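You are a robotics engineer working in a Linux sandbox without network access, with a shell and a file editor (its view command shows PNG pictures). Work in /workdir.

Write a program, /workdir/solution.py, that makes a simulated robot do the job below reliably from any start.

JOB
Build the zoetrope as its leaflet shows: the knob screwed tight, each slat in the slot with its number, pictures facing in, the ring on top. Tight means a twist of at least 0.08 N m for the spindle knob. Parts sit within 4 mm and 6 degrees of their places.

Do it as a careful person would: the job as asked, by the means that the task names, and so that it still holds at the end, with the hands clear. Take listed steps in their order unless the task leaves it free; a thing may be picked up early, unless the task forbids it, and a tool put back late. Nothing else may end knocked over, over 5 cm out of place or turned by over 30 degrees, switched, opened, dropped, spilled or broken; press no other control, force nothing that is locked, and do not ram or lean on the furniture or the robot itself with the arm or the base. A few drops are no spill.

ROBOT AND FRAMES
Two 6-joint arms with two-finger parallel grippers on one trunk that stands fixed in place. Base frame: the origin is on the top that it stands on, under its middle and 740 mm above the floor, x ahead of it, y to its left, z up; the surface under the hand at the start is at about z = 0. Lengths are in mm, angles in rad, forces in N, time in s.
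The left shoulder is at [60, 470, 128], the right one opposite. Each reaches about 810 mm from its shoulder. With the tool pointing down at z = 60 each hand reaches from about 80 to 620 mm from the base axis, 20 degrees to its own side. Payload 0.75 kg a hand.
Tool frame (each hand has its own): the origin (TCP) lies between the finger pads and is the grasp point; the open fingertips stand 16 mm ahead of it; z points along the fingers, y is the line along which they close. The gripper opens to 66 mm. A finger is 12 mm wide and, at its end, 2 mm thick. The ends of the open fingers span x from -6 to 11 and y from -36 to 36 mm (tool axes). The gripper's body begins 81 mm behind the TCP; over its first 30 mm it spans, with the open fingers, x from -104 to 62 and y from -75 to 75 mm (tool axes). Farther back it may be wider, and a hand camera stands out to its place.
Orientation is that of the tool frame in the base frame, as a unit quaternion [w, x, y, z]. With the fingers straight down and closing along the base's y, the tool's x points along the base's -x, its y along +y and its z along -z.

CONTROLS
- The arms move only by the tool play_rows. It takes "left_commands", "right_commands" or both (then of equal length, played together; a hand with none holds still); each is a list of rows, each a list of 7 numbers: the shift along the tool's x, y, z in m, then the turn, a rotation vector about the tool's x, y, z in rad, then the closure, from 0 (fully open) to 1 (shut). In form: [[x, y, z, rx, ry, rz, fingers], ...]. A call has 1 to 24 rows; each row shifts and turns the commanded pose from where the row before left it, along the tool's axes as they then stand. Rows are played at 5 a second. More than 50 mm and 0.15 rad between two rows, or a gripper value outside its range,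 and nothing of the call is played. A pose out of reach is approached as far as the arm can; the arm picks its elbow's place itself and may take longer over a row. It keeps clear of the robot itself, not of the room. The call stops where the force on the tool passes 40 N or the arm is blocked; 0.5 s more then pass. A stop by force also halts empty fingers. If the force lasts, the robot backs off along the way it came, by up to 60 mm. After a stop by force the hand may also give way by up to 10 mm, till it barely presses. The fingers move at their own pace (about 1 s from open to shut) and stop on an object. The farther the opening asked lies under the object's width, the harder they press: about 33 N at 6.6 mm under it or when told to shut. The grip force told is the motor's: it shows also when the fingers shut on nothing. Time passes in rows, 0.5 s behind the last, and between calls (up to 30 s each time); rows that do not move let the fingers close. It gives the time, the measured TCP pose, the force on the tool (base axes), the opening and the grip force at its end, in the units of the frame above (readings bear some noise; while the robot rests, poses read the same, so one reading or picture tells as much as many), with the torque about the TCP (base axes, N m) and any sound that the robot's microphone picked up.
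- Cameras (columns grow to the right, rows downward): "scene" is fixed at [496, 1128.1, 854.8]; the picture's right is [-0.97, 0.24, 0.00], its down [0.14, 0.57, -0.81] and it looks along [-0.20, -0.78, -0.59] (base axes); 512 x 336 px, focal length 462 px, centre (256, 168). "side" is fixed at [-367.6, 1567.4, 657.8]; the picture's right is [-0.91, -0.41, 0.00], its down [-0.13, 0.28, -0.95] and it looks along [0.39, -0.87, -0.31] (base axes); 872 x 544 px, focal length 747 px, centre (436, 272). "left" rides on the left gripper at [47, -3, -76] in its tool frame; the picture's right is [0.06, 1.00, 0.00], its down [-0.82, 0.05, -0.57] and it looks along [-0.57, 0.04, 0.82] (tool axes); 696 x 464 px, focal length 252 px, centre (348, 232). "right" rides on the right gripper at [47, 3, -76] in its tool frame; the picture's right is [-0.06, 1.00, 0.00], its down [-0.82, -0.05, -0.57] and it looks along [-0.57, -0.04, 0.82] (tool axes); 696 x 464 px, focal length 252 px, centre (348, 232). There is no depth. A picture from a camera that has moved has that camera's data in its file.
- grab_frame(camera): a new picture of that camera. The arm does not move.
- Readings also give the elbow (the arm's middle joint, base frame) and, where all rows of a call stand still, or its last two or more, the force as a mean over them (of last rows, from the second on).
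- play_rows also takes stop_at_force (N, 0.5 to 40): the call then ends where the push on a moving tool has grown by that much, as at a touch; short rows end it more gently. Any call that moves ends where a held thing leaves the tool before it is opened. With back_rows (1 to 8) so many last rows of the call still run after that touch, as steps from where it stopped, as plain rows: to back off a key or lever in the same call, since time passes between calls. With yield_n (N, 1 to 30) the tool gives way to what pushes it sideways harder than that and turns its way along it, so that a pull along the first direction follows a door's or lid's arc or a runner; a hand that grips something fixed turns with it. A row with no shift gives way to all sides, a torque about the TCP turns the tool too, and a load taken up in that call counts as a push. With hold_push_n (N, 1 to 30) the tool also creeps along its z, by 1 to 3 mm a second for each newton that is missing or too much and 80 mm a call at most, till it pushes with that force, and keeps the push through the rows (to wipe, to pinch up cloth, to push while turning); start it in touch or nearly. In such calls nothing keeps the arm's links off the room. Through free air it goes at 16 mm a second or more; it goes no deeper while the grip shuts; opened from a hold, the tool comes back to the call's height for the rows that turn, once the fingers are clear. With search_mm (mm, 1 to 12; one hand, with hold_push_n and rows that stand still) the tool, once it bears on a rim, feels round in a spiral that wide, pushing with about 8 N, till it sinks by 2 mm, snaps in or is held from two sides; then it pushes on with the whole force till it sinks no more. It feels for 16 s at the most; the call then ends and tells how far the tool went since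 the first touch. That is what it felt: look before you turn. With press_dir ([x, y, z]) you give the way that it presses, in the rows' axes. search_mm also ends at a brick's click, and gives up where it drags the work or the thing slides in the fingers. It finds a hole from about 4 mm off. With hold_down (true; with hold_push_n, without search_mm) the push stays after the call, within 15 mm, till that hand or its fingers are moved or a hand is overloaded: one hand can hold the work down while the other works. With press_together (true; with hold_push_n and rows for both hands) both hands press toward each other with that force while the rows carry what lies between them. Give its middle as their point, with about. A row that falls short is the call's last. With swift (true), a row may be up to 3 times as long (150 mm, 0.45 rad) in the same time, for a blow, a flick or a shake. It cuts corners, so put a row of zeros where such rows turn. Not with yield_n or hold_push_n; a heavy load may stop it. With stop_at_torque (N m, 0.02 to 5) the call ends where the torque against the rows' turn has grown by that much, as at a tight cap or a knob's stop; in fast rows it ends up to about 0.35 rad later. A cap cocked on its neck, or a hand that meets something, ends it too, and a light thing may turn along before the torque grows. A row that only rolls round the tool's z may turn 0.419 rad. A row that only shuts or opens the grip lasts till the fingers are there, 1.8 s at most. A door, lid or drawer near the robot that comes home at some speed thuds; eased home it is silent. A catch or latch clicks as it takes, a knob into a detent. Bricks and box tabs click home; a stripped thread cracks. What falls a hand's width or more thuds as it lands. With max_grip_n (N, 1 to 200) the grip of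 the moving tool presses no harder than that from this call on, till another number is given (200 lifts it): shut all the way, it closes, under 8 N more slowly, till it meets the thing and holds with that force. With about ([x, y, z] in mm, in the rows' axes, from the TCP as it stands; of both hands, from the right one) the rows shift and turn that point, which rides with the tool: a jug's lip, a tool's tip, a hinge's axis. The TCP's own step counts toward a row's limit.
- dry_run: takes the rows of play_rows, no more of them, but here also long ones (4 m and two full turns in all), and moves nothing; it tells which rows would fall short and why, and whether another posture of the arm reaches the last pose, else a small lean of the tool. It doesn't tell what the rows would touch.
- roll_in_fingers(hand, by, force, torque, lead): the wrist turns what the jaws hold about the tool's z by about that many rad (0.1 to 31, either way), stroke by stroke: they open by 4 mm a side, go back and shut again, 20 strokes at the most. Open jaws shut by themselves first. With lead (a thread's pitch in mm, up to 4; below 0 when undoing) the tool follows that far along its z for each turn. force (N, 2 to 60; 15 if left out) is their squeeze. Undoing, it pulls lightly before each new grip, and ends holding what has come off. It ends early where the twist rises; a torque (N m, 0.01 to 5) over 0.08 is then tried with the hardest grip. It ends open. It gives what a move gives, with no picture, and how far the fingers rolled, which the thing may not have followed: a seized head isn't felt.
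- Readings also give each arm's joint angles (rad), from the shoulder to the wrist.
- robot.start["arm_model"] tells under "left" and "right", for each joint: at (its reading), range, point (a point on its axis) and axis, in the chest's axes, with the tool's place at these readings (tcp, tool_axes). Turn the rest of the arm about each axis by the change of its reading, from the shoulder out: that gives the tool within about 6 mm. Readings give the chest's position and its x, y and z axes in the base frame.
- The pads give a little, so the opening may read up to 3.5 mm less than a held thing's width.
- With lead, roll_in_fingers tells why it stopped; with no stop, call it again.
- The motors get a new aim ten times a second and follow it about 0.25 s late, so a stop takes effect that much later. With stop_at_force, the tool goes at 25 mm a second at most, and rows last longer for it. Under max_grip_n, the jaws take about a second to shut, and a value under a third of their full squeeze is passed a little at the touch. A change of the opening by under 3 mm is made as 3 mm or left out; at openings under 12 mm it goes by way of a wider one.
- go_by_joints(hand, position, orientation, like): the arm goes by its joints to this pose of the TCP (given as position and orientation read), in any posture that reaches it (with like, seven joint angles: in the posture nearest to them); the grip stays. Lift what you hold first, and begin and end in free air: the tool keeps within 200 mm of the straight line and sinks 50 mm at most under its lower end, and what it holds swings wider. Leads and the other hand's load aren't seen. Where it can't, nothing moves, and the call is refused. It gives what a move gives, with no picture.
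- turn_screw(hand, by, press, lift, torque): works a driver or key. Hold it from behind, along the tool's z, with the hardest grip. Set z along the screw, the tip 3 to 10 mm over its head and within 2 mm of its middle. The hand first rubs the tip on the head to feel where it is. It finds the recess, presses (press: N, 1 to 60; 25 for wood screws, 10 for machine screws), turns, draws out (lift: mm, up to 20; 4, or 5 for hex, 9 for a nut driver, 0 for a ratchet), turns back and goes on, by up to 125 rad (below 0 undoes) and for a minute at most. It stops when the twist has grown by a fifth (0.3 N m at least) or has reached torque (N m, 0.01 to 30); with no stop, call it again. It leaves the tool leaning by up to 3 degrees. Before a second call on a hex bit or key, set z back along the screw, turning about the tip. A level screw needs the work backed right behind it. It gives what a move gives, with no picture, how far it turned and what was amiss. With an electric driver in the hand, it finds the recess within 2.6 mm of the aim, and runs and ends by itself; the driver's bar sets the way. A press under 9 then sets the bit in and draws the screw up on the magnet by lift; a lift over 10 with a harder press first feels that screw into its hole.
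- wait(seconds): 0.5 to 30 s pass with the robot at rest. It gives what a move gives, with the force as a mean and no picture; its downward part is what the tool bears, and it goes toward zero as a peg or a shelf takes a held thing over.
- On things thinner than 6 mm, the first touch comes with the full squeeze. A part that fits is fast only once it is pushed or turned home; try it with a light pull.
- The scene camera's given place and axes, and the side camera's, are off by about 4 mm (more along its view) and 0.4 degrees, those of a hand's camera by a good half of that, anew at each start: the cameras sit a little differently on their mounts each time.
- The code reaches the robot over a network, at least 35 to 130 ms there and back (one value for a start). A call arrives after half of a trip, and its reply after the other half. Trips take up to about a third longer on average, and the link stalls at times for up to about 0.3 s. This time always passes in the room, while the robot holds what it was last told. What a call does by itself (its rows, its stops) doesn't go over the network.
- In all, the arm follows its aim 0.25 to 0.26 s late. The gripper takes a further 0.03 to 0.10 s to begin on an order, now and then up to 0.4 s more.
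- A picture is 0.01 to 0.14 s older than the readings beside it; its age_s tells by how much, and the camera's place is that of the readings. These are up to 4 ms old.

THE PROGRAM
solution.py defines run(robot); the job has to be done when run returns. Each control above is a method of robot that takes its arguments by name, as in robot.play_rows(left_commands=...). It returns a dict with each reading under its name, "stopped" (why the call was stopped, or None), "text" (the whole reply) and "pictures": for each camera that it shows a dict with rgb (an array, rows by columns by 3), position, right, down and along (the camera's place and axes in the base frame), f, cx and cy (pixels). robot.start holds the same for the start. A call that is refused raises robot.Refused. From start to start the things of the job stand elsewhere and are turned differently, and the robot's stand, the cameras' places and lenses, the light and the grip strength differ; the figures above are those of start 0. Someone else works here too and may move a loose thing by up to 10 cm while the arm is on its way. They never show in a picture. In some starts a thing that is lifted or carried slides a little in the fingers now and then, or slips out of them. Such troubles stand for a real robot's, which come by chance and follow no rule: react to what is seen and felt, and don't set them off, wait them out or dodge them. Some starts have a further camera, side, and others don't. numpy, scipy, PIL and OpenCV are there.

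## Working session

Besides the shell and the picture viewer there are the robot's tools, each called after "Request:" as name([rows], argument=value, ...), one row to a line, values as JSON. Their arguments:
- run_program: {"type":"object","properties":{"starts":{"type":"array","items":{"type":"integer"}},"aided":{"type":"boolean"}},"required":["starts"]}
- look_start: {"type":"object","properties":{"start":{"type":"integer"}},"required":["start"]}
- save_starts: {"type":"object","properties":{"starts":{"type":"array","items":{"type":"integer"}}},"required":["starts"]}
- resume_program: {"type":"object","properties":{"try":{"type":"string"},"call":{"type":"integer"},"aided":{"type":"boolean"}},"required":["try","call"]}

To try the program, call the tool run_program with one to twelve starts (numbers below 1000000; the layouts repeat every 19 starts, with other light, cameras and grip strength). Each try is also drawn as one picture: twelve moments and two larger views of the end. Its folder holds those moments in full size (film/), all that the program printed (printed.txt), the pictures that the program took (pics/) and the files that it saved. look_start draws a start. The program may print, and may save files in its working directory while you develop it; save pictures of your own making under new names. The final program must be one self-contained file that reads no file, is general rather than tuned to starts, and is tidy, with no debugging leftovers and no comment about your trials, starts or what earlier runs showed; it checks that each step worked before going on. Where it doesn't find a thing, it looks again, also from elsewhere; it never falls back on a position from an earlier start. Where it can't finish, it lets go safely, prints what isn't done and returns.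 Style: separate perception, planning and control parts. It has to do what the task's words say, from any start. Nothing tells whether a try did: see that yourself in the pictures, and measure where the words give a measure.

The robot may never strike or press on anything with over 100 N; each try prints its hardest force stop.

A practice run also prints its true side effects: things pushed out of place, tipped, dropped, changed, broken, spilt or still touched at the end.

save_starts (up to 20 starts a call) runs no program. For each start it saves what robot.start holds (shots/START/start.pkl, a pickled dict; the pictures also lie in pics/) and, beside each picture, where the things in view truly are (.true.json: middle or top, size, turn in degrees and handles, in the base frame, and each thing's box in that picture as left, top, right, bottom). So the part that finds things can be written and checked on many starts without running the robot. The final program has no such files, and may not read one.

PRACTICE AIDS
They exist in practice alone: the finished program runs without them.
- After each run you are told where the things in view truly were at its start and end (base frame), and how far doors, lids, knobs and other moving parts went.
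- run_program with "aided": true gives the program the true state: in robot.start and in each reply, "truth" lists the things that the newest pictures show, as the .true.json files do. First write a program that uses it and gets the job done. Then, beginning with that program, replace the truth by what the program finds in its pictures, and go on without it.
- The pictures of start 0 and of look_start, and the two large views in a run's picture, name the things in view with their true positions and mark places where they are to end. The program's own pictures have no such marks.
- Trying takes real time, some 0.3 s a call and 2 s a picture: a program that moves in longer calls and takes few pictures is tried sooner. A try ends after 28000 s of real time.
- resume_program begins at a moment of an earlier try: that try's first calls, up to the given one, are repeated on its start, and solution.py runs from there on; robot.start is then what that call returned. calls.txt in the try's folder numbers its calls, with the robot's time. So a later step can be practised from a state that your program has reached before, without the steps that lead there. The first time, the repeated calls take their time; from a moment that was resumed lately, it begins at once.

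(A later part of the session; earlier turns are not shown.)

```bash
cd /workdir && cat src/30_find.py src/35_read.py src/40_filter.py src/45_scene.py
```

```text
# ======================================================================================
# Perception: finding the parts in a picture
# ======================================================================================

def slot_marks(view, height):
    """Dark dashes of a slot's size: their middles, their crosswise directions and their pixels."""
    grey = cv2.GaussianBlur(view.rgb.mean(2), (0, 0), 0.7)
    ground = cv2.morphologyEx(grey, cv2.MORPH_CLOSE, np.ones((17, 17), np.uint8))
    marks = []
    for darkness in (0.5, 0.62, 0.75):
        for pixels in blobs((grey < darkness * ground) & (ground > 70) & (view.hidden == 0), 12, 2500):
            flat = view.at_height(pixels, height)[:, :2]
            variances, directions = np.linalg.eigh(np.cov(flat.T))
            width, span = np.sqrt(12 * np.abs(variances))
            if 22 < span < 40 and width < 8 and all(length(flat.mean(0) - mark[0]) > 6 for mark in marks):
                marks.append((flat.mean(0), directions[:, 0], pixels.mean(0)))
    return marks


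def spot_disc(view, height):
    """A rough pose of the disc, up to a twelfth of a turn, with its slots' middles and their pixels."""
    marks = slot_marks(view, height + RIM_TOP)
    if len(marks) < 5:
        return None
    votes = np.array([middle + sign * SLOT_RADIUS * across for middle, across, _ in marks for sign in (1, -1)])
    near = np.linalg.norm(votes[:, None] - votes[None], axis=2) < 18
    agreed = np.nonzero(near[near.sum(1).argmax()])[0]
    if len(agreed) < 5:
        return None
    centre = votes[agreed].mean(0)
    angles = np.array([heading(marks[vote // 2][0] - centre) for vote in agreed])
    yaw = np.angle(np.exp(12j * angles).mean()) / 12
    points = np.array([slot_frame(-round((angle - yaw) / (30 * DEG)))[:3, 3] for angle in angles])
    return pose((*centre, height), turn(yaw * Z)), points, np.array([marks[vote // 2][2] for vote in agreed])


def tint_at(view, tint, points):
    """The tint at some points, and whether they are in sight."""
    pixels = view.project(points)
    seen = view.shows(pixels, 1)
    spots = np.round(pixels * seen[..., None]).astype(int)
    return view.tint(tint)[spots[..., 1], spots[..., 0]] * seen, seen


def mean_tint(views, tint, points, frames, unseen):
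    """For each of a thing's possible frames, the mean tint at its points; near unseen where few are in sight."""
    world = (np.asarray(points) @ frames[:, :3, :3].swapaxes(1, 2) + frames[:, None, :3, 3]).astype(np.float32)
    values, seen = (np.sum(part, (0, 2)) for part in zip(*(tint_at(view, tint, world) for view in views)))
    doubt = 0.25 * len(points)
    return (values + doubt * unseen) / (seen + doubt)


def frames_round(frame, xs, ys, yaws=(0.0,)):
    """A grid of frames, shifted and turned level from one."""
    shifts = np.array([(x, y, 0) for x in xs for y in ys])
    frames = np.array([np.tile(pose(frame[:3, 3], turn(yaw * Z) @ frame[:3, :3]), (len(shifts), 1, 1)) for yaw in yaws])
    frames[..., :3, 3] += shifts
    return frames.reshape(-1, 4, 4)


def scan(views, tint, borders, frames, step, yaw_step=0.0):
    """The frame, refined between the given ones, at which a tint best fills a thing and stops at its borders.

    Each border is a pair: points just inside the thing and points just outside.
    """
    for scale in (0.4, 0.15, 0):
        scores = np.mean([mean_tint(views, tint, inside, frames, 0.0) - mean_tint(views, tint, outside, frames, 0.5)
                          for inside, outside in borders], 0)
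        best, steps = frames[scores.argmax()], scale * np.arange(-3, 4)
        frames = frames_round(best, step * steps, step * steps, np.unique(yaw_step * steps))
    return best, float(scores.max())


def table_grid(height, step):
    return frames_round(pose(height * Z), np.arange(0, 720, step), np.arange(-620, 620, step))


def level_grid(cell):
    """Points all over the table, as an image."""
    return np.stack(np.meshgrid(np.arange(-60, 820, cell), np.arange(-660, 660, cell), 0, indexing="ij"), -1)[:, :, 0]


def spot_foot(views):
    inside = np.r_[rim(12) * 50, rim(6) * 30] + FOOT_RIM * Z
    frame, score = scan(views, "green", [(inside, rim(16) * 78)], table_grid(0, 14), 14)
    return frame if score > 0.3 else None


def spot_ring(views):
    inside, outside = rim(24) * 69 + RING_HEIGHT * Z, np.r_[rim(12) * 98, rim(8) * 42] + RING_HEIGHT / 2 * Z
    frame, score = scan(views, "red", [(inside, outside)], table_grid(BOARD_TOP, 10), 10)
    return frame if score > 0.45 else None


def spot_cloths(view, cell=4.0):
    """The middles of round patches full of folds, in a view in which all known things are hidden."""
    light = np.log(cv2.GaussianBlur(view.rgb, (0, 0), 1.2) + 20)
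    edges = (np.hypot(cv2.Sobel(light, -1, 1, 0), cv2.Sobel(light, -1, 0, 1)).max(2) > 0.17) & (view.hidden == 0)
    ground = level_grid(cell) + CLOTH_HEIGHT / 2 * Z
    pixels = view.project(ground)
    folds = view.sample(pixels, edges.astype(np.float32)) > 0.5
    folds = (folds & view.shows(pixels) & (np.linalg.norm(ground - view.eye, axis=2) < 550)).astype(np.uint8)
    for operation, size in ((cv2.MORPH_CLOSE, 5), (cv2.MORPH_OPEN, 15)):
        folds = cv2.morphologyEx(folds, operation, cv2.getStructuringElement(cv2.MORPH_ELLIPSE, (size, size)))
    for cells in blobs(folds, 100):
        narrow, wide = 2 * cell * np.sqrt(np.linalg.eigvalsh(np.cov(cells.T)))
        if narrow > 0.6 * CLOTH_RADIUS and wide < 1.7 * CLOTH_RADIUS:
            yield ground[cells[:, 1], cells[:, 0]].mean(0) * (1, 1, 0)


def spot_board(views, sign):
    """The frame of the board to the left (sign 1) or right, at the middle of its row of slats."""
    def near_edge(insets):
        return box(BOARD_NEAR + insets, np.linspace(-150, 150, 10), [BOARD_TOP])

    def sides(insets):
        return box(np.linspace(-240, 0, 8), np.r_[BOARD_HALF - insets, insets - BOARD_HALF], [BOARD_TOP])

    borders = [(points(np.array([5, 14])), points(np.array([-5, -14]))) for points in (near_edge, sides)]
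    frames = frames_round(pose(), np.arange(300, 620, 10), sign * np.arange(120, 480, 10), np.arange(-16, 17, 4) * DEG)
    frame, score = scan(views, "wood", borders, frames, 10, 4 * DEG)
    return frame if score > 0.35 else None


def leaflet_points(across, up):
    """Points of the leaflet's front, in a frame at the middle of its lower edge; up runs from 0 to 1."""
    return np.array([(rise * LEAFLET_LEAN, y, rise * LEAFLET_HEIGHT) for y in across for rise in up])


def spot_leaflet(views):
    def border(inset):
        half = LEAFLET_HALF - inset
        return np.r_[leaflet_points(np.linspace(-190, 190, 12), [inset / LEAFLET_HEIGHT]),
                     leaflet_points((-half, half), np.linspace(0.05, 0.9, 7))]

    frames = frames_round(pose(), np.arange(380, 700, 10), np.arange(-200, 200, 10), np.arange(-12, 13, 4) * DEG)
    frame, score = scan(views, "white", [(border(9), border(-9))], frames, 10, 4 * DEG)
    return frame if score > 0.1 else None


def roundness(image, radii):
    """For each point of a colour image, how well its edges run round that point at all these radii (in pixels)."""
    slopes = cv2.Sobel(image, -1, 1, 0) + 1j * cv2.Sobel(image, -1, 0, 1)
    field = (slopes ** 2).sum(2) / ((np.abs(slopes) ** 2).sum(2) + 40 ** 2)
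    steps, scores = np.arange(-int(max(radii)) - 1, int(max(radii)) + 2), []
    offsets = steps + 1j * steps[:, None]
    for radius in radii:
        band = np.maximum(0, 1 - np.abs(np.abs(offsets) - radius))
        kernel = band / band.sum() * np.exp(2j * np.angle(offsets))
        scores.append(cv2.filter2D(field.real, -1, kernel.real) + cv2.filter2D(field.imag, -1, kernel.imag))
    return np.maximum(np.min(scores, 0), 0)


def spot_tubes(views, tube, floor, cell=1.5):
    """Places where a lone patch of a small part's colour and size shows, or its round top; the likeliest first."""
    ground = level_grid(cell)
    ground[..., 2] = floor(ground) + tube.height
    size, totals, weights = round(1.5 * tube.radius / cell) | 1, 0, 0.3
    for view in views:
        tint, seen = (image.astype(np.float32) for image in tint_at(view, tube.tint, ground))
        seen = cv2.blur(seen, (size, size))
        inner = cv2.blur(tint, (size, size)) / np.maximum(seen, 0.6)
        round_it = [np.roll(inner, step, (0, 1)) for step in np.round(rim(10)[:, :2] * (2 * tube.radius + 10) / cell).astype(int)]
        score = np.maximum(inner - np.sort(round_it, 0)[-2], 0)
        if tube.bore:
            circles = roundness(view.sample(view.project(ground)), (tube.radius / cell, tube.bore / cell))
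            score += 2 * np.maximum(circles - 0.25, 0) * np.minimum(1, inner / 0.1) * (seen > 0.9)
        weight = seen * np.minimum(1, (300 / np.linalg.norm(ground - view.eye, axis=2)) ** 3)
        totals += weight * cv2.GaussianBlur(cv2.dilate(score.astype(np.float32), np.ones((5, 5))), (0, 0), 1)
        weights += weight
    scores, places = totals / weights, []
    while scores.max() > 0.08 and len(places) < 8:
        best = np.unravel_index(scores.argmax(), scores.shape)
        places.append((ground[best] - tube.height * Z, float(scores[best])))
        scores[np.linalg.norm(ground - ground[best], axis=2) < 22] = 0
    return places


def slat_tips(view, frame):
    """The corners that end the edge-on picture of a slat in the hand, and their pixels."""
    near = np.sign(carry(inverse(frame), view.eye)[1]) * SLAT_WIDTH / 2
    corners = np.array([(0, near, 0), (0, -near, SLAT_HEIGHT)])
    expected, found = view.project(carry(frame, corners)), []
    along, across = np.meshgrid(np.arange(-26, 26.1, 0.5), np.arange(-12, 12.1, 0.5))
    for corner, pixel, way in zip(corners, expected, unit(expected - expected[::-1])):
        pixels = pixel + along[..., None] * way + across[..., None] * (-way[1], way[0])
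        light = cv2.blur(np.log(np.maximum(view.sample(pixels).mean(2), 0) + 20), (5, 5))
        step = np.roll(light, -4, 1) - np.roll(light, 4, 1)
        aside = round(SLAT_THICKNESS * view.focal / length(carry(frame, corner) - view.eye) + 4)
        score = np.minimum(np.roll(step, 2, 0), np.roll(step, -2, 0))
        score -= np.maximum(0, np.maximum(np.roll(step, aside, 0), np.roll(step, -aside, 0)))
        score *= (np.abs(along) < 23) * np.exp(-(along / 25) ** 2 - (across / 3.5) ** 2)
        if score.max() > 0.05:
            peak = np.maximum(score - 0.7 * score.max(), 0) * (np.abs(along - along.flat[score.argmax()]) < 3)
            found.append(np.r_[corner, np.tensordot(peak, pixels) / peak.sum()])
    return np.hsplit(np.reshape(found, (-1, 5)), [3])


def table_cast(view):
    """The factors that give the grey table its usual colour in this picture, or None where little of it shows."""
    ground = box(np.arange(0, 700, 12), np.arange(-500, 500, 12), [0])
    pixels = view.project(ground)
    pixels = np.round(pixels[view.shows(pixels) & (np.linalg.norm(ground - view.eye, axis=1) < 600)]).astype(int)
    seen = view.rgb[pixels[:, 1], pixels[:, 0]]
    grey = seen[(seen.min(1) > 0.72 * seen.max(1)) & (seen.max(1) > 60) & (seen.max(1) < 245)]
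    return np.median((0.96, 1, 0.96) * grey[:, 1:2] / grey, 0) if len(grey) > 200 else None


def fit_rack(view, board, reach):
    """The fit of a board's row of slats, looked for up to so far behind and before where it is expected."""
    guesses = [guess for shift in np.arange(-reach, reach + 1, 12) for guess in jogged(board @ pose(shift * X), 6)]
    covariance = spread(np.array([0.3, 0.3, 1.5]) * DEG, (6 + reach, 6, 1.5))
    return best_fit([view], rack_outline, board, covariance, guesses, (6, 4, 3, 2, 1.5))


def jogged(frame, step):
    """A frame and its level neighbours."""
    return [shifted(frame, shift) for shift in np.r_[[0 * Z], rim(6) * step]]


def tube_colour(view, tube, frame):
    """How much more a small part's tint shows on its upper side than round it."""
    lying = tilt_of(frame) > 45 * DEG
    if lying:
        inside = carry(frame, Z * np.linspace(0.2, 0.8, 4)[:, None] * tube.height) + tube.radius * unit(Z - frame[:3, 2] * frame[2, 2])
    else:
        inside = carry(frame, rim(12) * (tube.radius + tube.bore) / 2 + tube.height * Z)
    outside = carry(frame, tube.height / 2 * Z) + rim(16) * (tube.radius + 9)
    (inner, inner_seen), (outer, outer_seen) = tint_at(view, tube.tint, inside), tint_at(view, tube.tint, outside)
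    return np.median(inner[inner_seen]) - np.median(outer[outer_seen]) if inner_seen.any() and outer_seen.any() else 0


def fit_tube(view, tube, place):
    """How well a small part that stands or lies near a place on the floor explains the picture, and its frame."""
    starts = [(pose(place), spread(0.7 * DEG, (5, 5, 0.4)), 4)]
    for yaw in np.arange(0, 180, 30) * DEG:
        frame = pose(place + tube.radius * Z, turn(yaw * Z) @ turn(math.pi / 2 * Y)) @ pose(-tube.height / 2 * Z)
        starts.append((frame, spread(np.array([0.7, 0.7, 15]) * DEG, (5, 5, 0.4)), 5))
    fits = [best_fit([view], lambda eye: tube_outline(eye, tube), start, covariance, jogged(start, step), (5, 3, 2, 1.5))
            for start, covariance, step in starts]
    return max(((fit.share * min(1, fit.count / 20) * min(1, tube_colour(view, tube, fit.pose) / 0.12), fit.pose)
                for fit in fits), key=lambda option: option[0])


# ======================================================================================
# Perception: reading the numbers on the slats and on the disc's dial
# ======================================================================================

# Pen strokes of the digits; each point is two hex figures, 0 to 8 across and 0 to 12 upward.
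STROKES = ("4c 2b 19 06 13 21 40 61 73 86 79 6b 4c", "1a 4c 40,10 80", "19 2b 4c 6b 79 67 23 00 80",
           "0b 1c 4c 7b 79 57 46 65 83 61 40 21 02", "60 6c 03 83", "7c 0c 17 48 77 84 71 40 11 02",
           "6b 4c 1b 08 13 31 40 61 84 67 48 05", "0c 8c 45 30",
           "46 27 0a 1c 4c 7c 89 67 46 15 03 11 40 71 83 75 46", "11 40 61 84 89 6b 4c 1b 08 25 44 87")
DIAL_RADIUS, DIAL_FLOOR, DIAL_TYPE = 45.5, 7.0, 11.0
SLAT_NUMBER_HEIGHT, SLAT_TYPE = 69.0, 15.5


def number_image(number):
    """A number in ink on blank paper, 28 pixels tall on a sheet of 36 by 48."""
    image, figures = np.zeros((144, 192), np.float32), str(number)
    for place, figure in enumerate(figures):
        for stroke in STROKES[int(figure)].split(","):
            points = np.array([(int(x, 16) - 4, 6 - int(y, 16)) for x, y in stroke.split()])
            points = points * (8.3 - 0.8 * len(figures), 8) + (96 + 76 * (place - (len(figures) - 1) / 2), 72)
            cv2.polylines(image, [points.astype(np.int32)], False, 1, 17)
    return cv2.GaussianBlur(cv2.resize(image, (48, 36), interpolation=cv2.INTER_AREA), (0, 0), 1.3)


NUMBER_IMAGES = {number: number_image(number) for number in NUMBERS}


def likeness(view, middle, right, up, height, numbers):
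    """How well print of this height at this place matches each number; zeros where it is out of sight."""
    columns, rows = np.meshgrid(np.arange(-27.5, 28), np.arange(-22.5, 23))
    pixels = view.project(middle + (columns[..., None] * right - rows[..., None] * up) * height / 28)
    if view.shows(pixels).mean() < 0.9:
        return np.zeros(len(numbers))
    ink = -view.sample(pixels).mean(2)
    return np.array([cv2.matchTemplate(ink, NUMBER_IMAGES[n], cv2.TM_CCOEFF_NORMED).max() for n in numbers])


def read_slat(view, slat):
    """How well a slat's face matches each of the twelve numbers."""
    middle = carry(slat, (-SLAT_THICKNESS / 2, 0, SLAT_NUMBER_HEIGHT))
    return likeness(view, middle, -slat[:3, 1], slat[:3, 2], SLAT_TYPE, NUMBERS)


def read_dial(view, disc):
    """The disc's frame turned by whole slots till its numbers match, or None where the reading is unsure."""
    frames = [disc @ pose(axes=turn(step * 30 * DEG * Z)) for step in range(12)]
    scores = np.array([sum(max(0.0, likeness(view, carry(frame, DIAL_RADIUS * toward(-n * 30 * DEG) + DIAL_FLOOR * Z),
                                             -frame[:3, 1], frame[:3, 0], DIAL_TYPE, [n])[0] - 0.4) for n in NUMBERS)
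                       for frame in frames])
    second, best = np.sort(scores)[-2:]
    return frames[scores.argmax()] if best > 1.5 * second + 0.4 else None


# ======================================================================================
# Perception: calibrating the arms against the things that their cameras see
# ======================================================================================

class Calibration:
    """A Kalman filter over both arms' errors and the poses of the landmarks (the foot and the disc)."""

    PICTURE_NOISE = spread(0.06 * DEG, 0.15)

    def __init__(self, chains):
        self.chains = chains
        size = len(Chain.ERRORS)
        self.block = {"left": slice(0, size), "right": slice(size, 2 * size),
                      "foot": slice(2 * size, 2 * size + 6), "disc": slice(2 * size + 6, 2 * size + 12)}
        self.errors = {side: np.zeros(size) for side in SIDES}
        self.landmarks, self.misfit = {}, 0.0
        self.covariance = np.diag(np.r_[Chain.ERRORS, Chain.ERRORS, np.ones(12)] ** 2)

    def mount(self, side):
        """The camera's pose in its tool's frame."""
        return twisted(CAMERA[side], self.errors[side][Chain.MOUNT])

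    def true_tool(self, side, joints, read):
        return self.chains[side].distortion(joints, self.errors[side]) @ read

    def joints_for(self, side, tool, margin=0.0):
        """The joint readings at which the tool truly is at this pose, or None."""
        chain, read = self.chains[side], tool
        for _ in range(3):
            joints = chain.solve(read)
            if joints is None:
                return None
            read = inverse(chain.distortion(joints, self.errors[side])) @ tool
        return chain.solve(read, margin)

    def refresh(self, view):
        """Gives a hand's view the poses that follow from the present estimate."""
        view.tool = self.true_tool(view.side, view.joints, view.read)
        view.camera = view.tool @ self.mount(view.side)
        return view

    def set_landmark(self, name, frame, covariance):
        block = self.block[name]
        self.landmarks[name] = frame
        self.covariance[block, :] = self.covariance[:, block] = 0
        self.covariance[block, block] = covariance

    def loosen(self, name, covariance):
        self.covariance[self.block[name], self.block[name]] += covariance

    def distrust(self, side):
        self.covariance[self.block[side], self.block[side]] += np.diag(Chain.ERRORS ** 2) / 4

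    def sensitivity(self, view, point, name=None):
        """How the apparent pose of a thing at this point changes with the state, and the picture's own noise."""
        def moved_to_point(origin):
            return np.block([[np.eye(3), np.zeros((3, 3))], [cross_matrix(origin - point), np.eye(3)]])

        arm = self.chains[view.side].distortion_slopes(view.joints, self.errors[view.side])
        arm = moved_to_point(np.zeros(3)) @ arm
        from_eye = moved_to_point(view.eye)
        arm[:, Chain.MOUNT] = from_eye @ np.kron(np.eye(2), view.tool[:3, :3])
        slopes = np.zeros((6, len(self.covariance)))
        slopes[:, self.block[view.side]] = -arm
        if name:
            slopes[:, self.block[name]] = np.eye(6)
        return slopes, from_eye @ self.PICTURE_NOISE @ from_eye.T

    def doubt(self, view, point, name=None):
        """Covariance of the pose at which a thing appears in a view."""
        slopes, noise = self.sensitivity(view, point, name)
        return slopes @ self.covariance @ slopes.T + noise

    def observe(self, view, name, fit):
        """Learns from a landmark's fit. False where it disagrees too much with what is known."""
        slopes, noise = self.sensitivity(view, fit.pose[:3, 3], name)
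        noise = noise + 0.002 * slopes @ self.covariance @ slopes.T
        return self.update(fit, twist_between(self.landmarks[name], fit.pose), slopes, noise)

    def observe_fingers(self, side, fit):
        """Learns the mount from a fit of the fingers, made in the tool's frame."""
        slopes = np.zeros((6, len(self.covariance)))
        slopes[:, self.block[side]][:, Chain.MOUNT] = -np.block(
            [[np.eye(3), np.zeros((3, 3))], [cross_matrix(self.mount(side)[:3, 3]), np.eye(3)]])
        return self.update(fit, twist_between(np.eye(4), fit.pose), slopes, spread(1 * DEG, 0.3))

    def update(self, fit, surprise, slopes, noise):
        values, vectors = np.linalg.eigh(fit.information)
        known = values > 1e-6
        root = (vectors[:, known] * np.sqrt(values[known])).T
        surprise = root @ surprise + vectors[:, known].T @ fit.gradient / np.sqrt(values[known])
        slopes = root @ slopes
        variance = slopes @ self.covariance @ slopes.T + root @ noise @ root.T + np.eye(len(root))
        self.misfit = float(surprise @ np.linalg.solve(variance, surprise))
        if self.misfit > 60:
            return False
        gain = np.linalg.solve(variance * max(1.0, self.misfit / 15), slopes @ self.covariance).T
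        change = gain @ surprise
        self.covariance = self.covariance - gain @ slopes @ self.covariance
        self.covariance = (self.covariance + self.covariance.T) / 2
        for side in SIDES:
            self.errors[side] = self.errors[side] + change[self.block[side]]
        for name, frame in self.landmarks.items():
            self.landmarks[name] = twisted(frame, change[self.block[name]])
        return True


# ======================================================================================
# Perception: what is known of the table
# ======================================================================================

class Scene:
    """Where each thing is, and how far the zoetrope is built. Slats go by their numbers."""

    def __init__(self, calibration):
        self.landmarks = calibration.landmarks
        self.places = {}            # things that lie or stand loose
        self.hints = {}             # where a thing that is not yet found may be
        self.boards = {}
        self.cloths = []            # the middles of crumpled cloths, under which a small part may lie
        self.mounted = ["foot"]     # in the order of building

    @property
    def base(self):
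        """The landmark that tells where the spindle is."""
        return "disc" if "disc" in self.mounted else "foot"

    @property
    def axis(self):
        return self.landmarks[self.base][:3, 3] * (1, 1, 0)

    def seat(self, name):
        """Where a part belongs."""
        if name in NUMBERS:
            return self.landmarks["disc"] @ slot_frame(name) @ pose(-SLOT_DEPTH * Z)
        return pose(self.axis + SEATS[name] * Z)

    def frame(self, name):
        """Where a thing is, or None."""
        if name in self.mounted and name != self.base:
            return self.seat(name)
        return self.landmarks.get(name, self.places.get(name))

    def forget(self, name):
        """Drops a loose thing's place, keeping it as a hint."""
        frame = self.landmarks.pop(name, self.places.pop(name, None))
        if frame is not None:
            self.hints[name] = [frame[:3, 3]]

    def turn_disc(self, angle):
        """Notes that the disc has turned, and with it whatever stands on it."""
        motion = turned_about(self.axis, angle * Z)
        for frames in (self.places, self.landmarks):
            frames.update({name: motion @ frame for name, frame in frames.items()
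                           if name != "foot" and length((frame[:3, 3] - self.axis)[:2]) < DISC_RADIUS})

    def things(self, but=()):
        frames = {name: self.frame(name) for name in [*self.mounted, *self.landmarks, *self.places] if name not in but}
        return {name: frame for name, frame in frames.items() if frame is not None}

    def hulls(self, but=()):
        return [carry(frame, body) for name, frame in self.things(but).items() for body in bodies(name)]

    @property
    def far_wall(self):
        """The x beyond which the wall behind the leaflet may stand."""
        return self.places["leaflet"][0, 3] + LEAFLET_DEPTH if "leaflet" in self.places else math.inf

    def floor(self, points, skirt=0.0):
        """The height of the table or board under some points; skirt widens the boards."""
        height = np.zeros(np.shape(points)[:-1])
        for board in self.boards.values():
            x, y, _ = np.moveaxis(carry(inverse(board), points), -1, 0)
            over = (x > BOARD_NEAR - skirt) & (x < BOARD_FAR + skirt) & (np.abs(y) < BOARD_HALF + skirt)
            height = np.maximum(height, BOARD_TOP * over)
        return height

    def shape(self, name):
        """The outline that a thing shows as the building stands."""
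        if name in TUBES:
            return lambda eye: tube_outline(eye, TUBES[name])
        if name == "foot" and "bearing" in self.mounted:
            return lambda eye: joined([foot_base_outline(eye), spindle_outline(eye, SEATS["disc"])])
        if name == "disc":
            slots = [number for number in NUMBERS if number not in self.mounted]
            return lambda eye: disc_outline(eye, slots, name not in self.mounted)
        return {"foot": foot_outline, "ring": ring_outline}.get(name, lambda eye: slat_outline(eye, 14))
```

```bash
cd /workdir && cat src/50_plan.py src/55_grips.py
```

```text
# ======================================================================================
# Planning: room to move
# ======================================================================================

SIDE_WALL = -602.0      # the y beyond which the wall on the right may stand
ELBOW_SWING = 75.0      # how far an upper arm may lean out to its side
FIXTURES = [drum(50, 0, 100), drum(25, 100, 500)]       # the robot's mast
ARM_BASE = [drum(108, 0, 8), drum(68, 0, 170)]
HANGING_CLOTH = [drum(0.85 * CLOTH_RADIUS, -CLOTH_HANG, 0)]
BOARD = box((BOARD_NEAR, BOARD_FAR), (-BOARD_HALF, BOARD_HALF), (0, RACK_BAR))
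RACK = box((-10, 10), (-BOARD_HALF, BOARD_HALF), (BOARD_TOP, RACK_BAR))
BOARD_EDGES = np.r_[box(np.arange(BOARD_NEAR, BOARD_FAR, 5), (-BOARD_HALF, BOARD_HALF), [BOARD_TOP]),
                    box((BOARD_NEAR, BOARD_FAR), np.arange(-BOARD_HALF, BOARD_HALF + 1, 5), [BOARD_TOP])]


def surface(hulls, spacing):
    """Points spread over the faces of convex bodies."""
    points = []
    for corners in hulls:
        for a, b, c in corners[ConvexHull(corners).simplices]:
            count = 1 + int(max(length(b - a), length(c - a), length(c - b)) / spacing)
            points += [a + ((b - a) * i + (c - a) * j) / count for i in range(count + 1) for j in range(count + 1 - i)]
    points = np.array(points)
    return points[np.unique(np.round(points / spacing), axis=0, return_index=True)[1]]


@functools.lru_cache(None)
def surface_of(name):
    special = {"mast": FIXTURES, "arm base": ARM_BASE, "rack": [RACK], "hand": hand_hulls(FULL_GAP)}
    return surface(special.get(name) or bodies(name), 14 if name in ("leaflet", "mast", "arm base", "hand") else 5)


def hand_hulls(gap):
    """The two fingers, the gripper's body and the wrist."""
    finger = np.concatenate([box(xs, (gap / 2, gap / 2 + thickness), [z]) for xs, thickness, z in (
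        ((-1, 9), 2, FINGER_TIP), ((-8, 13), 11, -4), ((-20, 20), 27, -40), ((-20, 24), 30, -80))])
    body = np.r_[box((-106, 62), (-28, 28), (-79, -150)), box((-24, 24), (-75, 75), (-76, -115))]
    return [finger, finger * (1, -1, 1), body, box((-45, 45), (-45, 45), (-150, -245))]


class Room:
    """Tells how near a hand, with what it holds, comes to the things round it."""

    def __init__(self, scene, cloud, hulls, hanging=None):
        self.scene, self.cloud, self.corners = scene, cloud.astype(np.float32), np.concatenate(hulls)
        self.hanging = hanging and Room(scene, cloud, hanging)
        self.planes = [np.unique(np.round(ConvexHull(hull).equations, 4), axis=0).astype(np.float32) for hull in hulls]
        self.extent = self.corners.min(0) - 60, self.corners.max(0) + 60

    def side_gap(self, tool):
        local = (self.cloud - tool[:3, 3].astype(np.float32)) @ tool[:3, :3].astype(np.float32)
        local = local[((local > self.extent[0]) & (local < self.extent[1])).all(1)].T
        xs, ys, _ = carry(tool, self.corners).T
        to_wall = min(60.0, ys.min() - SIDE_WALL, self.scene.far_wall - xs.max())
        return min(float((planes[:, :3] @ local + planes[:, 3:]).max(0).min(initial=to_wall)) for planes in self.planes)

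    def floor_gap(self, tool, skirt=2.0):
        corners = carry(tool, self.corners)
        return float((corners[:, 2] - self.scene.floor(corners, skirt)).min())

    def gap(self, tool):
        below = self.hanging.gap(pose(tool[:3, 3])) if self.hanging else math.inf
        return min(self.side_gap(tool), self.floor_gap(tool) - 8, below)


class Planner:
    """Chooses poses for the hands, and ways between them."""

    MARGINS = (22.0, 13.0, 6.0)

    def __init__(self, scene, arms):
        self.scene, self.arms = scene, arms

    def cloud(self, but=()):
        """Points on everything that stands on the table."""
        frames = [*self.scene.things(but).items(), ("mast", pose()), *(("rack", b) for b in self.scene.boards.values())]
        frames += [("arm base", pose(arm.chain.shoulder * (1, 1, 0))) for arm in self.arms]
        return np.concatenate([carry(frame, surface_of(name)) for name, frame in frames])

    def room(self, arm, gap=None, but=(), other_hand=True):
        clouds, hulls = [self.cloud([*but, *(each.load for each in self.arms)])], hand_hulls(arm.gap if gap is None else gap)
        for other in self.arms:
            if other is not arm and other_hand:
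                clouds.append(carry(other.tool, surface_of("hand")))
                if other.load:
                    clouds.append(carry(other.tool @ other.in_hand, surface_of(other.load)))
        if arm.load == "cloth":
            return Room(self.scene, np.concatenate(clouds), hulls, HANGING_CLOTH)
        if arm.load:
            hulls.append(carry(arm.in_hand, np.concatenate(bodies(arm.load))))
        return Room(self.scene, np.concatenate(clouds), hulls)

    def effort(self, arm, tool):
        """How awkward a pose is for an arm; infinite where it is out of reach."""
        joints = arm.calibration.joints_for(arm.side, tool, 0.07)
        if joints is None or joints[4] < 0.25 or arm.chain.elbow_swing(joints) > ELBOW_SWING:
            return math.inf
        bend = joints[2] - arm.chain.kink
        cost = 4 * max(0, 1.15 - bend) ** 2 + 2 * max(0, bend - 2.4) ** 2 + 0.12 * joints[5] ** 2 + 0.3 * joints[3] ** 2
        return cost + 3 * sum(np.abs(joints - shunned).max() < 0.2 for shunned in arm.shunned)

    def best_pose(self, arm, options, room, enough=10.0):
        """Of (cost, pose, stand-off) options, the cheapest with room, as (cost, pose); or (inf, None)."""
        best = math.inf, None
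        for cost, tool, off in sorted(options, key=lambda option: option[0]):
            if cost >= best[0]:
                break
            if room.floor_gap(tool) < 0.5:
                continue
            cost += max(self.effort(arm, end) for end in (tool, shifted(tool, off)))
            if cost < best[0]:
                gap = min(room.side_gap(shifted(tool, off * share)) for share in (0, 0.3, 0.6, 1))
                cost += 6 * max(0, 1 - gap / enough) ** 2 + sum(room.floor_gap(tool, skirt) < 0 for skirt in (5, 8, 12))
                if gap > 0.15 * enough and cost < best[0]:
                    best = cost, tool
        return best

    def viewpoint(self, arm, point, distance, swing=0.0, lean=10 * DEG, row=105):
        """A pose from which the hand's camera has a point in its open upper part, or None."""
        ray = CAMERA[arm.side][:3, :3] @ unit([0, (row - 232) / 252, 1])
        facing, options = heading(point - arm.chain.shoulder) + swing, []
        for yaw, tip, far in itertools.product(np.arange(-180, 180, 20) * DEG, np.arange(-30, 50, 15) * DEG, (1, 1.3)):
            axes = tool_axes(facing + yaw, lean + tip)
            tool = pose(point - axes @ (CAMERA[arm.side][:3, 3] + far * distance * ray), axes)
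            options.append((yaw ** 2 + 3 * tip ** 2 + 3 * (far - 1), tool, 0 * Z))
        return self.best_pose(arm, options, self.room(arm), 40)[1]

    def route(self, arm, goal):
        """Joint angles through which the arm reaches the goal's with as much room to spare as can be had."""
        room = self.room(arm)
        for margin in self.MARGINS:
            corners = self.route_with(arm, goal, room, margin)
            if corners:
                return corners
        raise Trouble(f"the {arm.side} hand has no free way")

    def route_with(self, arm, goal, room, margin):
        """The shortest way that keeps a margin from things, except near ends that are nearer to them; or None."""
        def true_tool(joints):
            return arm.calibration.true_tool(arm.side, joints, arm.chain.forward(joints))

        def apart(first, second):
            twist = twist_between(first, second)
            return length(twist[3:]) + 130 * length(twist[:3])

        def spare(joints):
            tool = true_tool(joints)
            needed = min(margin, *(gap - 3 + margin / 110 * apart(end, tool) for end, gap in ends))
            return min(room.gap(tool) - needed, ELBOW_SWING + 12 - arm.chain.elbow_swing(joints))

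        def is_open(first, second):
            span, share = 600 * np.abs(second - first)[:3].sum() + 250 * np.abs(second - first)[3:].sum() + 1, 0.0
            while share < 1:
                extra = spare(first + share * (second - first))
                if extra < 0:
                    return False
                share += (10 + extra) / span
            return True

        ends = [(tool, room.gap(tool)) for tool in (arm.tool, true_tool(goal))]
        if is_open(arm.joints, goal):
            return [goal]
        nodes = [arm.joints, goal] + [via for via in self.vias(arm, goal) if spare(via) > 0]
        places = np.array([arm.chain.forward(node)[:3, 3] for node in nodes]) * (1, 1, 1.6)
        costs = np.linalg.norm(places[:, None] - places, axis=2) + 30
        costs += 40 * np.linalg.norm(np.array(nodes)[:, None] - nodes, axis=2)
        checked = set()
        while True:
            before, path = dijkstra(costs, indices=0, return_predecessors=True)[1], [1]
            if before[1] < 0:
                return None
            while path[0]:
                path.insert(0, before[path[0]])
            for leg in set(zip(path, path[1:])) - checked:
                checked.add(leg)
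                if not is_open(nodes[leg[0]], nodes[leg[1]]):
                    costs[leg] = 0
                    break
            else:
                return [nodes[index] for index in path[1:]]

    def vias(self, arm, goal):
        """Joint angles of poses along the way, raised and drawn in."""
        for share in (0, 0.25, 0.5, 0.75, 1):
            tool = arm.chain.forward(arm.joints + share * (goal - arm.joints))
            out = (tool[:3, 3] - arm.chain.shoulder) * (1, 1, 0)
            for rise, radius in itertools.product((0, 35, 80, 150), (length(out), length(out) - 60, 390, 290)):
                joints = arm.chain.solve(shifted(tool, rise * Z + unit(out) * radius - out), 0.05)
                if joints is not None and (rise or radius != length(out)):
                    yield joints


# ======================================================================================
# Planning: grips, and where to put things
# ======================================================================================

STAND_OFF = 45.0
YAWS = np.arange(-180, 180, 15) * DEG
Grip = namedtuple("Grip", "arm hold gap")     # hold: the tool's pose in the part's frame


def grip_width(name):
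    if name in TUBES:
        return 2 * TUBES[name].radius
    widths = {"foot": 2 * SPINDLE_RADIUS, "disc": 2 * HUB_RADIUS, "ring": RING_RADIUS + 1 - RING_INNER}
    return widths.get(name, SLAT_THICKNESS)


def pinch(point, axes, depth, middle=PAD_MIDDLE):
    """The tool's pose with a point between its pads, so deep behind the fingertips."""
    return pose(point, axes) @ pose((-middle, 0, depth - FINGER_TIP))


def tube_grips(name, frame):
    """(cost, pose) of the ways to take a small part by its round wall; a lying one so that it can be stood up."""
    def overreach(lean, depth, under):
        return max(0, 1.5 + 5 * abs(math.sin(lean)) + depth * math.cos(lean) - under)

    radius, height = TUBES[name][:2]
    centre, lying = middle_of(name, frame), tilt_of(frame) > 45 * DEG
    under = radius if lying else height / 2
    if lying:
        ways = itertools.product(heading(frame[:3, 2]) + np.array([0, math.pi]), np.array([55, 48, 42, -35]) * DEG)
    else:
        ways = itertools.product(YAWS, np.array([0, 20, 32, 44, 54, -20, -32]) * DEG)
    for yaw, lean in ways:
        depth = np.clip((under - 1.5 - 5 * abs(math.sin(lean))) / math.cos(lean), 3, 8)
        point, axes = centre + overreach(lean, depth, under) * Z, tool_axes(yaw, lean)
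        if lying:
            point -= overreach(math.pi / 2 - abs(lean), depth, height / 2) * np.sign(lean) * toward(yaw)
        else:
            axes = turn_onto(Z, frame[:3, 2]) @ axes
        middle = 0 if name == "knob" and not lean else PAD_MIDDLE
        yield (0 if lying or not lean else 3 + 2 * lean ** 2), pinch(point, axes, depth, middle)


def grips(name, frame):
    """(cost, pose) of the ways to take a part."""
    if name in TUBES:
        return list(tube_grips(name, frame))
    if name == "ring":
        wall = (RING_RADIUS + 1 + RING_INNER) / 2
        holds = [pinch(wall * toward(yaw) + 3 * Z, tool_axes(yaw + sign * math.pi / 2), 0)
                 for yaw in YAWS for sign in (1, -1)]
    elif name in NUMBERS:
        holds = [pinch(SLAT_HEIGHT * Z, tool_axes(sign * math.pi / 2), 17) for sign in (1, -1)]
    else:
        holds = [pinch({"foot": 54, "disc": 12}[name] * Z, tool_axes(yaw), 0) for yaw in YAWS]
    return [(0, frame @ hold) for hold in holds]


def work_seat(planner):
    """The place on the disc's rim at which both hands set slats in best; x points outward."""
    def cost(seat):
        options = [(0, tool, 25 * seat[:3, 0]) for _, tool in grips(1, seat)]
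        return max(planner.best_pose(arm, options, room, 25)[0] for arm in planner.arms) + 0.05 * seat[0, 0]

    scene = planner.scene
    room = Room(scene, planner.cloud(scene.mounted), hand_hulls(20))
    rim_top = pose(SLOT_RADIUS * X + (SEATS["disc"] + RIM_TOP) * Z)
    return min((pose(scene.axis, turn(angle * Z)) @ rim_top for angle in YAWS), key=cost)


def turn_to_work(planner, number):
    """How far the disc has to turn to bring a slot to the work place."""
    return wrapped(heading(work_seat(planner)[:3, 0]) - heading(planner.scene.seat(number)[:3, 0]))


def choose_grip(planner, name):
    """The hand and the hold that make a part easiest to take and to mount."""
    def onward(arm, hold):
        if name in NUMBERS:
            return planner.effort(arm, work @ hold)
        if name == "disc":
            return min(3, planner.effort(arm, pose(scene.axis + SPINDLE_TOP * Z, work[:3, :3] @ turn(30 * DEG * Z)) @ hold))
        return 0

    scene, best = planner.scene, (math.inf, None)
    frame, work = scene.frame(name), work_seat(planner)
    sunk = scene.floor(frame[:3, 3]) - carry(frame, np.concatenate(bodies(name)))[:, 2].min()
    frame = shifted(frame, max(0, sunk) * Z)
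    for arm, spare in itertools.product([arm for arm in planner.arms if not arm.load], (22, 12)):
        gap = grip_width(name) + spare
        options = [(cost + 6 / spare + onward(arm, inverse(frame) @ tool), tool, STAND_OFF * Z)
                   for cost, tool in grips(name, frame)]
        cost, tool = planner.best_pose(arm, options, planner.room(arm, gap, [name], other_hand=False))
        if cost < best[0]:
            best = cost, Grip(arm, inverse(frame) @ tool, gap)
    if best[1] is None:
        raise Trouble(f"no hand can take the {title(name)}")
    return best[1]


def choose_centring(planner, offset):
    """The grip on the ring, where it belongs, whose fingers close along its offset and so push it back."""
    seat, best = planner.scene.seat("ring"), (math.inf, None)
    gap = grip_width("ring") + 14 + 2 * length(offset)
    options = [(20 * (tool[:3, 0] @ unit(offset)) ** 2, tool, STAND_OFF * Z) for _, tool in grips("ring", seat)]
    for arm in planner.arms:
        cost, tool = planner.best_pose(arm, options, planner.room(arm, gap, planner.scene.mounted, other_hand=False))
        if cost < best[0]:
            best = cost, Grip(arm, inverse(seat) @ tool, gap)
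    if best[1] is None:
        raise Trouble("no hand can centre the ring")
    return best[1]


def choose_placing(planner, arm, place, turn_cost=0.0):
    """(cost, frame) of the part in hand standing at a place, turned as suits the arm best."""
    options = [(turn_cost * yaw ** 2, place @ pose(axes=turn(yaw * Z)) @ inverse(arm.in_hand), 35 * Z) for yaw in YAWS]
    room = Room(planner.scene, planner.cloud([arm.load, *planner.scene.mounted]), hand_hulls(arm.gap + 16))
    cost, tool = planner.best_pose(arm, options, room)
    return cost, None if tool is None else tool @ arm.in_hand


def spot_gaps(planner, spots, but=()):
    """How far each spot on the table is from the nearest thing or board's edge."""
    cloud = np.concatenate([planner.cloud(but), *(carry(board, BOARD_EDGES) for board in planner.scene.boards.values())])
    return cKDTree(cloud[cloud[:, 2] < 150, :2]).query(np.asarray(spots)[..., :2])[0]


def free_spots(planner, arm, room):
    """Spots in a hand's easy reach with this much room round them, the handiest first."""
    middle = arm.chain.shoulder * (1, 1, 0) + 330 * toward(-np.sign(arm.chain.shoulder[1]) * 0.6)
    spots = box(np.arange(-220, 161, 20), np.arange(-200, 201, 20), [0])
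    spots = middle + spots[np.argsort(np.linalg.norm(spots, axis=1), kind="stable")]
    return spots[(spot_gaps(planner, spots) > room) & (np.abs(spots[:, 1]) < abs(arm.chain.shoulder[1]) - room / 2)]


def choose_spot(planner, arm):
    """The frame in which to stand the part in hand on a free spot."""
    radius = np.linalg.norm(np.concatenate(bodies(arm.load))[:, :2], axis=1).max()
    drop = max(0, 1 - carry(inverse(arm.in_hand), hand_hulls(arm.gap)[0])[:, 2].min())      # the fingers may stand out
    best = math.inf, None
    for spot in free_spots(planner, arm, radius + 30):
        option = choose_placing(planner, arm, pose(spot + (planner.scene.floor(spot) + drop) * Z))
        best = min(best, option, key=lambda each: each[0])
        if best[0] < 2:
            return best[1]
    if best[1] is None:
        raise Trouble(f"there is no room to put the {title(arm.load)} down")
    return best[1]


def choose_cloth_way(planner, arm, start, goal):
    """A hand's poses at both ends for carrying a cloth unturned; the fingertips stay above any part under it."""
    def best(place, yaw):
        point = place + (planner.scene.floor(place) + 17) * Z
        options = [(3 * lean ** 2, pinch(point, tool_axes(yaw, lean), 0), CLOTH_HANG * Z)
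                   for lean in np.arange(0, 41, 8) * DEG]
        return planner.best_pose(arm, options, room)

    room = Room(planner.scene, planner.cloud(["cloth", *TUBES]), hand_hulls(FULL_GAP))
    ways = [(best(start, yaw), best(goal, yaw)) for yaw in YAWS]
    (_, first), (_, second) = min(ways, key=lambda way: way[0][0] + way[1][0])
    if first is None or second is None:
        raise Trouble("the cloth is out of reach")
    return first, second


def better_site(planner):
    """A spot to slide the foot to, at which both hands reach it clearly better than where it stands; or None."""
    def cost(spots):
        reach = np.max([np.linalg.norm((spots - arm.chain.shoulder)[..., :2], axis=-1) for arm in planner.arms], 0)
        return reach + 0.15 * np.linalg.norm(spots - start, axis=-1)

    start, spots = planner.scene.axis, box(np.arange(235, 340, 5), np.arange(-60, 100, 5), [0])
    shares = np.linspace(0, 1, 12)[:, None]
    gaps = spot_gaps(planner, start + shares[..., None] * (spots - start), planner.scene.mounted) - FOOT_RADIUS
    spots = spots[(gaps > np.minimum(18, gaps[0] - 2 + 30 * shares)).all(0) & (cost(spots) < cost(start) - 15)]
    return spots[cost(spots).argmin()] if len(spots) else None


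def title(name):
    return f"slat {name}" if name in NUMBERS else name


def choose_turning(planner, angle):
    """The grip, on the disc's rim or on a slat in it, for turning it by this angle; and the width that it takes."""
    scene, best = planner.scene, (math.inf, None, None)
    disc, onward = scene.frame("disc"), turned_about(scene.axis, angle * Z)
    for arm, number in itertools.product([arm for arm in planner.arms if not arm.load], NUMBERS):
        seated = number in scene.mounted
        width = SLAT_THICKNESS if seated else DISC_RADIUS - RIM_INNER
        tip = (0, 0, SLAT_HEIGHT - SLOT_DEPTH - 17) if seated else ((DISC_RADIUS + RIM_INNER) / 2 - SLOT_RADIUS, 0, -6)
        tools = [disc @ slot_frame(number) @ pinch(tip, tool_axes(sign * math.pi / 2), 0) for sign in (1, -1)]
        options = [(planner.effort(arm, onward @ tool), tool, STAND_OFF * Z) for tool in tools
                   if abs(wrapped(heading(-tool[:3, 0]) - heading(tool[:3, 3] - arm.chain.shoulder)) + angle) < 2.6]
        cost, tool = planner.best_pose(arm, options, planner.room(arm, width + 14, ["disc", number], other_hand=False))
        if cost < best[0]:
            best = cost, Grip(arm, inverse(disc) @ tool, width + 14), width
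    if best[1] is None:
        raise Trouble("no hand can turn the disc")
    return best[1:]
```

```bash
cd /workdir && cat src/60_arm.py
```

```text
# ======================================================================================
# Control: one arm
# ======================================================================================

class Arm:
    """Moves one hand through true poses, making up for its joints' friction and errors."""

    SLACK = np.array([3, 10, 7, 3, 3, 3]) / 1000    # a joint stops this far short of its aim,
    SAG = np.array([0, 8, 0, 0, 0, 0]) / 1000       # and gravity adds this
    JITTER = np.array([2, 2.5, 2.5, 2, 2, 2]) / 1000
    SHOULDER, ROLL = np.eye(6)[[1, 5]]
    SUBSETS = [np.array(bits) for bits in itertools.product((False, True), repeat=6)]

    def __init__(self, robot, side, calibration):
        self.robot, self.side, self.calibration = robot, side, calibration
        self.chain = calibration.chains[side]
        self.closure, self.parked = 0.0, False
        self.load = self.origin = None          # what it holds, and where that stood
        self.in_hand = self.as_taken = None     # that thing's pose in the tool's frame, now and at first
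        self.camera_offsets, self.casts = [], []
        self.shunned = []       # joint angles on the way to which it was stopped
        self.take(robot.start)
        self.aim = self.joints.copy()

    def take(self, reply):
        """Stores a reply's readings, with the joint angles refined by the tool's finer pose reading."""
        w, x, y, z = reply[self.side + "_orientation"]
        read = pose(reply[self.side + "_position"], Rotation.from_quat([x, y, z, w]).as_matrix())
        joints = np.array(reply[self.side + "_joint angles"])[Chain.USED]
        weights = np.repeat([1.0, 0.012], 3)
        slopes = np.r_[self.chain.jacobian(joints, read[:3, 3]) * weights[:, None], np.eye(6)]
        misfit = np.r_[twist_between(self.chain.forward(joints), read) * weights, np.zeros(6)]
        self.joints = joints + np.linalg.lstsq(slopes, misfit, rcond=None)[0]
        self.read = pose(read[:3, 3], self.chain.forward(self.joints)[:3, :3])
        self.gap = reply[self.side + "_finger_gap"]
        self.moment = np.array(reply[self.side + "_moment"])
        return reply

    @property
    def tool(self):
        return self.calibration.true_tool(self.side, self.joints, self.read)

    @property
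    def load_frame(self):
        return self.tool @ self.in_hand

    def joints_for(self, tool, margin=0.03):
        joints = self.calibration.joints_for(self.side, tool, margin)
        if joints is None:
            raise Trouble(f"the {self.side} hand cannot reach {np.round(tool[:3, 3])}")
        return joints

    def look(self):
        """A new picture from this hand, with the fingers masked."""
        picture = self.robot.grab_frame(camera=self.side)["pictures"][self.side]
        axes = np.array([picture["right"], picture["down"], picture["along"]]).T
        read = pose(picture["position"], Rotation.from_matrix(axes).as_matrix()) @ inverse(CAMERA[self.side])
        self.camera_offsets.append(read[:3, 3] - self.read[:3, 3])
        view = View(picture, None)
        view.side, view.joints, view.gap = self.side, self.joints, self.gap
        view.read = shifted(read, -np.median(self.camera_offsets, axis=0))
        self.calibration.refresh(view)
        view = view.without(carry(view.tool, hull) for hull in finger_hulls(self.gap))
        self.casts += [cast for cast in [table_cast(view)] if cast is not None]
        if self.casts:
            cast = np.median(self.casts, 0).astype(np.float32)
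            view.rgb = np.minimum(view.rgb * cast, 255 * cast.min())    # what is overexposed stays colourless
        return view

    def play(self, aims, **options):
        """Commands these joint angles, one row each. False where the arm was stopped."""
        for first in range(0, len(aims), 24):
            poses = [self.chain.forward(aim) for aim in [self.aim, *aims[first:first + 24]]]
            steps = [inverse(before) @ after for before, after in zip(poses, poses[1:])]
            rows = [[*map(float, np.r_[step[:3, 3] / 1000, turn_of(step[:3, :3])]), self.closure] for step in steps]
            if self.take(self.robot.play_rows(**{self.side + "_commands": rows}, **options))["stopped"]:
                self.aim = self.joints.copy()
                return False
            self.aim = np.array(aims[first:first + 24][-1])
        return True

    def paced(self, corners, speed):
        """Joint angles along a polyline, one for each row, easing in and out; speed is in mm a row."""
        fine = [corners[0]]
        for before, after in zip(corners, corners[1:]):
            count = 1 + int(np.abs(after - before).max() / 0.1)
            fine += [before + (after - before) * (i + 1) / count for i in range(count)]
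        poses = [self.chain.forward(joints) for joints in fine]
        twists = [twist_between(before, after) for before, after in zip(poses, poses[1:])]
        rows = np.r_[0, np.cumsum([max(length(t[3:]) / speed, length(t[:3]) / min(0.11, speed / 150), 1e-6)
                                   for t in twists])]
        ramp = [0.4, 0.7] if rows[-1] > 3 else []
        shares = np.cumsum(ramp + [1.0] * math.ceil(rows[-1] - 2 * sum(ramp)) + ramp[::-1])
        return np.array([np.interp(shares / shares[-1] * rows[-1], rows, joint) for joint in np.array(fine).T]).T

    def follow(self, corners, speed=35.0, free=True, **options):
        """Takes the joints through these readings; a move in free air also corrects the idea of the aim."""
        path = self.paced([self.joints, *corners], speed)
        way, aims = np.clip((self.aim + self.SAG - self.joints) / self.SLACK, -1, 1), []
        for before, after in zip([self.joints, *path], path):
            way = np.clip(way + (after - before) / 0.002, -1, 1)
            aims.append(after + way * self.SLACK - self.SAG)
        done = self.play(aims, **options)
        if done and free:
            self.aim = self.aim + 0.8 * (self.joints - path[-1])
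        return done

    def glide(self, tool, speed=15.0, free=True, **options):
        """Moves the tool along a straight line."""
        start = self.tool
        twist = twist_between(start, tool)
        count = 1 + int(max(length(twist[3:]) / 15, length(twist[:3]) / 0.1))
        corners = [self.joints_for(twisted(start, twist * (i + 1) / count)) for i in range(count)]
        return self.follow(corners, speed, free, **options)

    def nudge(self, change, rows=1, free=True, **options):
        """Moves some joints a little and lets the others rest."""
        wanted = self.joints + change
        start = self.joints + np.sign(change) * self.SLACK - self.SAG
        done = self.play([start + change * (i + 1) / rows for i in range(rows)], **options)
        if done and free:
            self.aim = self.aim + 0.5 * (self.joints - wanted) * (change != 0)
        return done

    def settle(self, tool, tolerance, point=(0, 0, 0), tries=8):
        """Corrects the pose with as few joints as will do. The tolerance is a twist at a point of the tool."""
        for attempt in range(tries + 1):
            now, wanted = self.tool @ pose(point), tool @ pose(point)
            error = twist_between(now, wanted) / tolerance
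            if np.abs(error).max() < 1 or attempt == tries:
                return np.abs(error).max() < 1
            if length(wanted[:3, 3] - now[:3, 3]) > 15:
                self.glide(tool)
                continue
            slopes = self.chain.jacobian(self.joints, now[:3, 3]) / np.asarray(tolerance)[:, None]
            options = []
            for subset in self.SUBSETS[1:]:
                change = np.zeros(6)
                change[subset] = np.linalg.lstsq(np.r_[slopes[:, subset], np.eye(subset.sum()) / 0.05],
                                                 np.r_[error, np.zeros(subset.sum())], rcond=None)[0]
                jitter = ((slopes * self.JITTER)[:, subset] ** 2).sum()
                options.append((length(error - slopes @ change) ** 2 + 0.15 * jitter, change))
            self.nudge(min(options, key=lambda option: option[0])[1])

    def set_gap(self, gap):
        """Opens or shuts the fingers and waits for them."""
        closure = float(np.clip(1 - gap / FULL_GAP, 0, 1))
        if closure != self.closure:
            self.closure = closure
            self.play([self.aim] * 2)

    def relax(self):
        """Takes back whatever the command has beyond where the tool is."""
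        self.follow([self.joints])

    def above(self, tool, depth):
        """The pose from which the shoulder alone lowers the tool to this one."""
        joints = self.joints_for(tool) - self.SHOULDER * depth / length((tool[:3, 3] - self.chain.shoulder)[:2])
        return self.calibration.true_tool(self.side, joints, self.chain.forward(joints))

    def lower(self, depth, rows=3, free=False):
        """Lowers the tool by the shoulder alone, which keeps its course and presses softly."""
        return self.nudge(self.SHOULDER * depth / length((self.tool[:3, 3] - self.chain.shoulder)[:2]), rows, free)

    def roll(self, angle, step=0.4, **options):
        """Turns the last joint's aim and leaves the others."""
        rows = math.ceil(abs(angle) / step)
        return self.play([self.aim + self.ROLL * angle * (i + 1) / rows for i in range(rows)], **options)

    def drag(self, shift):
        """Slides a heavy thing over the table, taking some of its weight and leading it as far as it trails."""
        start, lead, count = self.tool, 10 * Z, 1 + int(length(shift) / 20)
        for share in np.minimum(np.arange(1, count + 3) / count, 1):
            goal = shifted(start, shift * share)
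            if not self.play(self.paced([self.aim, self.joints_for(shifted(goal, lead)) - self.SAG], 6)):
                break
            lead = np.clip(lead + 0.6 * (goal - self.tool)[:3, 3] * (1, 1, 0), -25, 25)
        self.relax()

    def feel_round(self, width):
        """Presses lightly and feels in a spiral for a hole."""
        self.play([self.aim] * 3, hold_push_n=5, search_mm=width)
        self.aim = self.joints.copy()


class Mover:
    """Takes the hands across the table, one at a time."""

    def __init__(self, planner):
        self.planner, self.arms = planner, planner.arms

    def other(self, arm):
        return next(each for each in self.arms if each is not arm)

    def nearest(self, point):
        """The arms without a load, the one nearest to a point first."""
        return sorted((arm for arm in self.arms if not arm.load), key=lambda arm: length(point - arm.chain.shoulder))

    def travel(self, arm, tool):
        other = self.other(arm)
        if not other.load:
            self.park(other)
        arm.parked = False
        if not arm.follow(self.planner.route(arm, arm.joints_for(tool))):
            arm.shunned.append(arm.joints_for(tool))
            raise Trouble(f"the {arm.side} hand was stopped on its way")

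    def park(self, arm):
        if not arm.parked:
            sign = np.sign(arm.chain.shoulder[1])
            goal = arm.joints_for(pose((300, 340 * sign, 260), tool_axes(-0.5 * sign)))
            arm.parked = arm.follow(self.planner.route(arm, goal))
```

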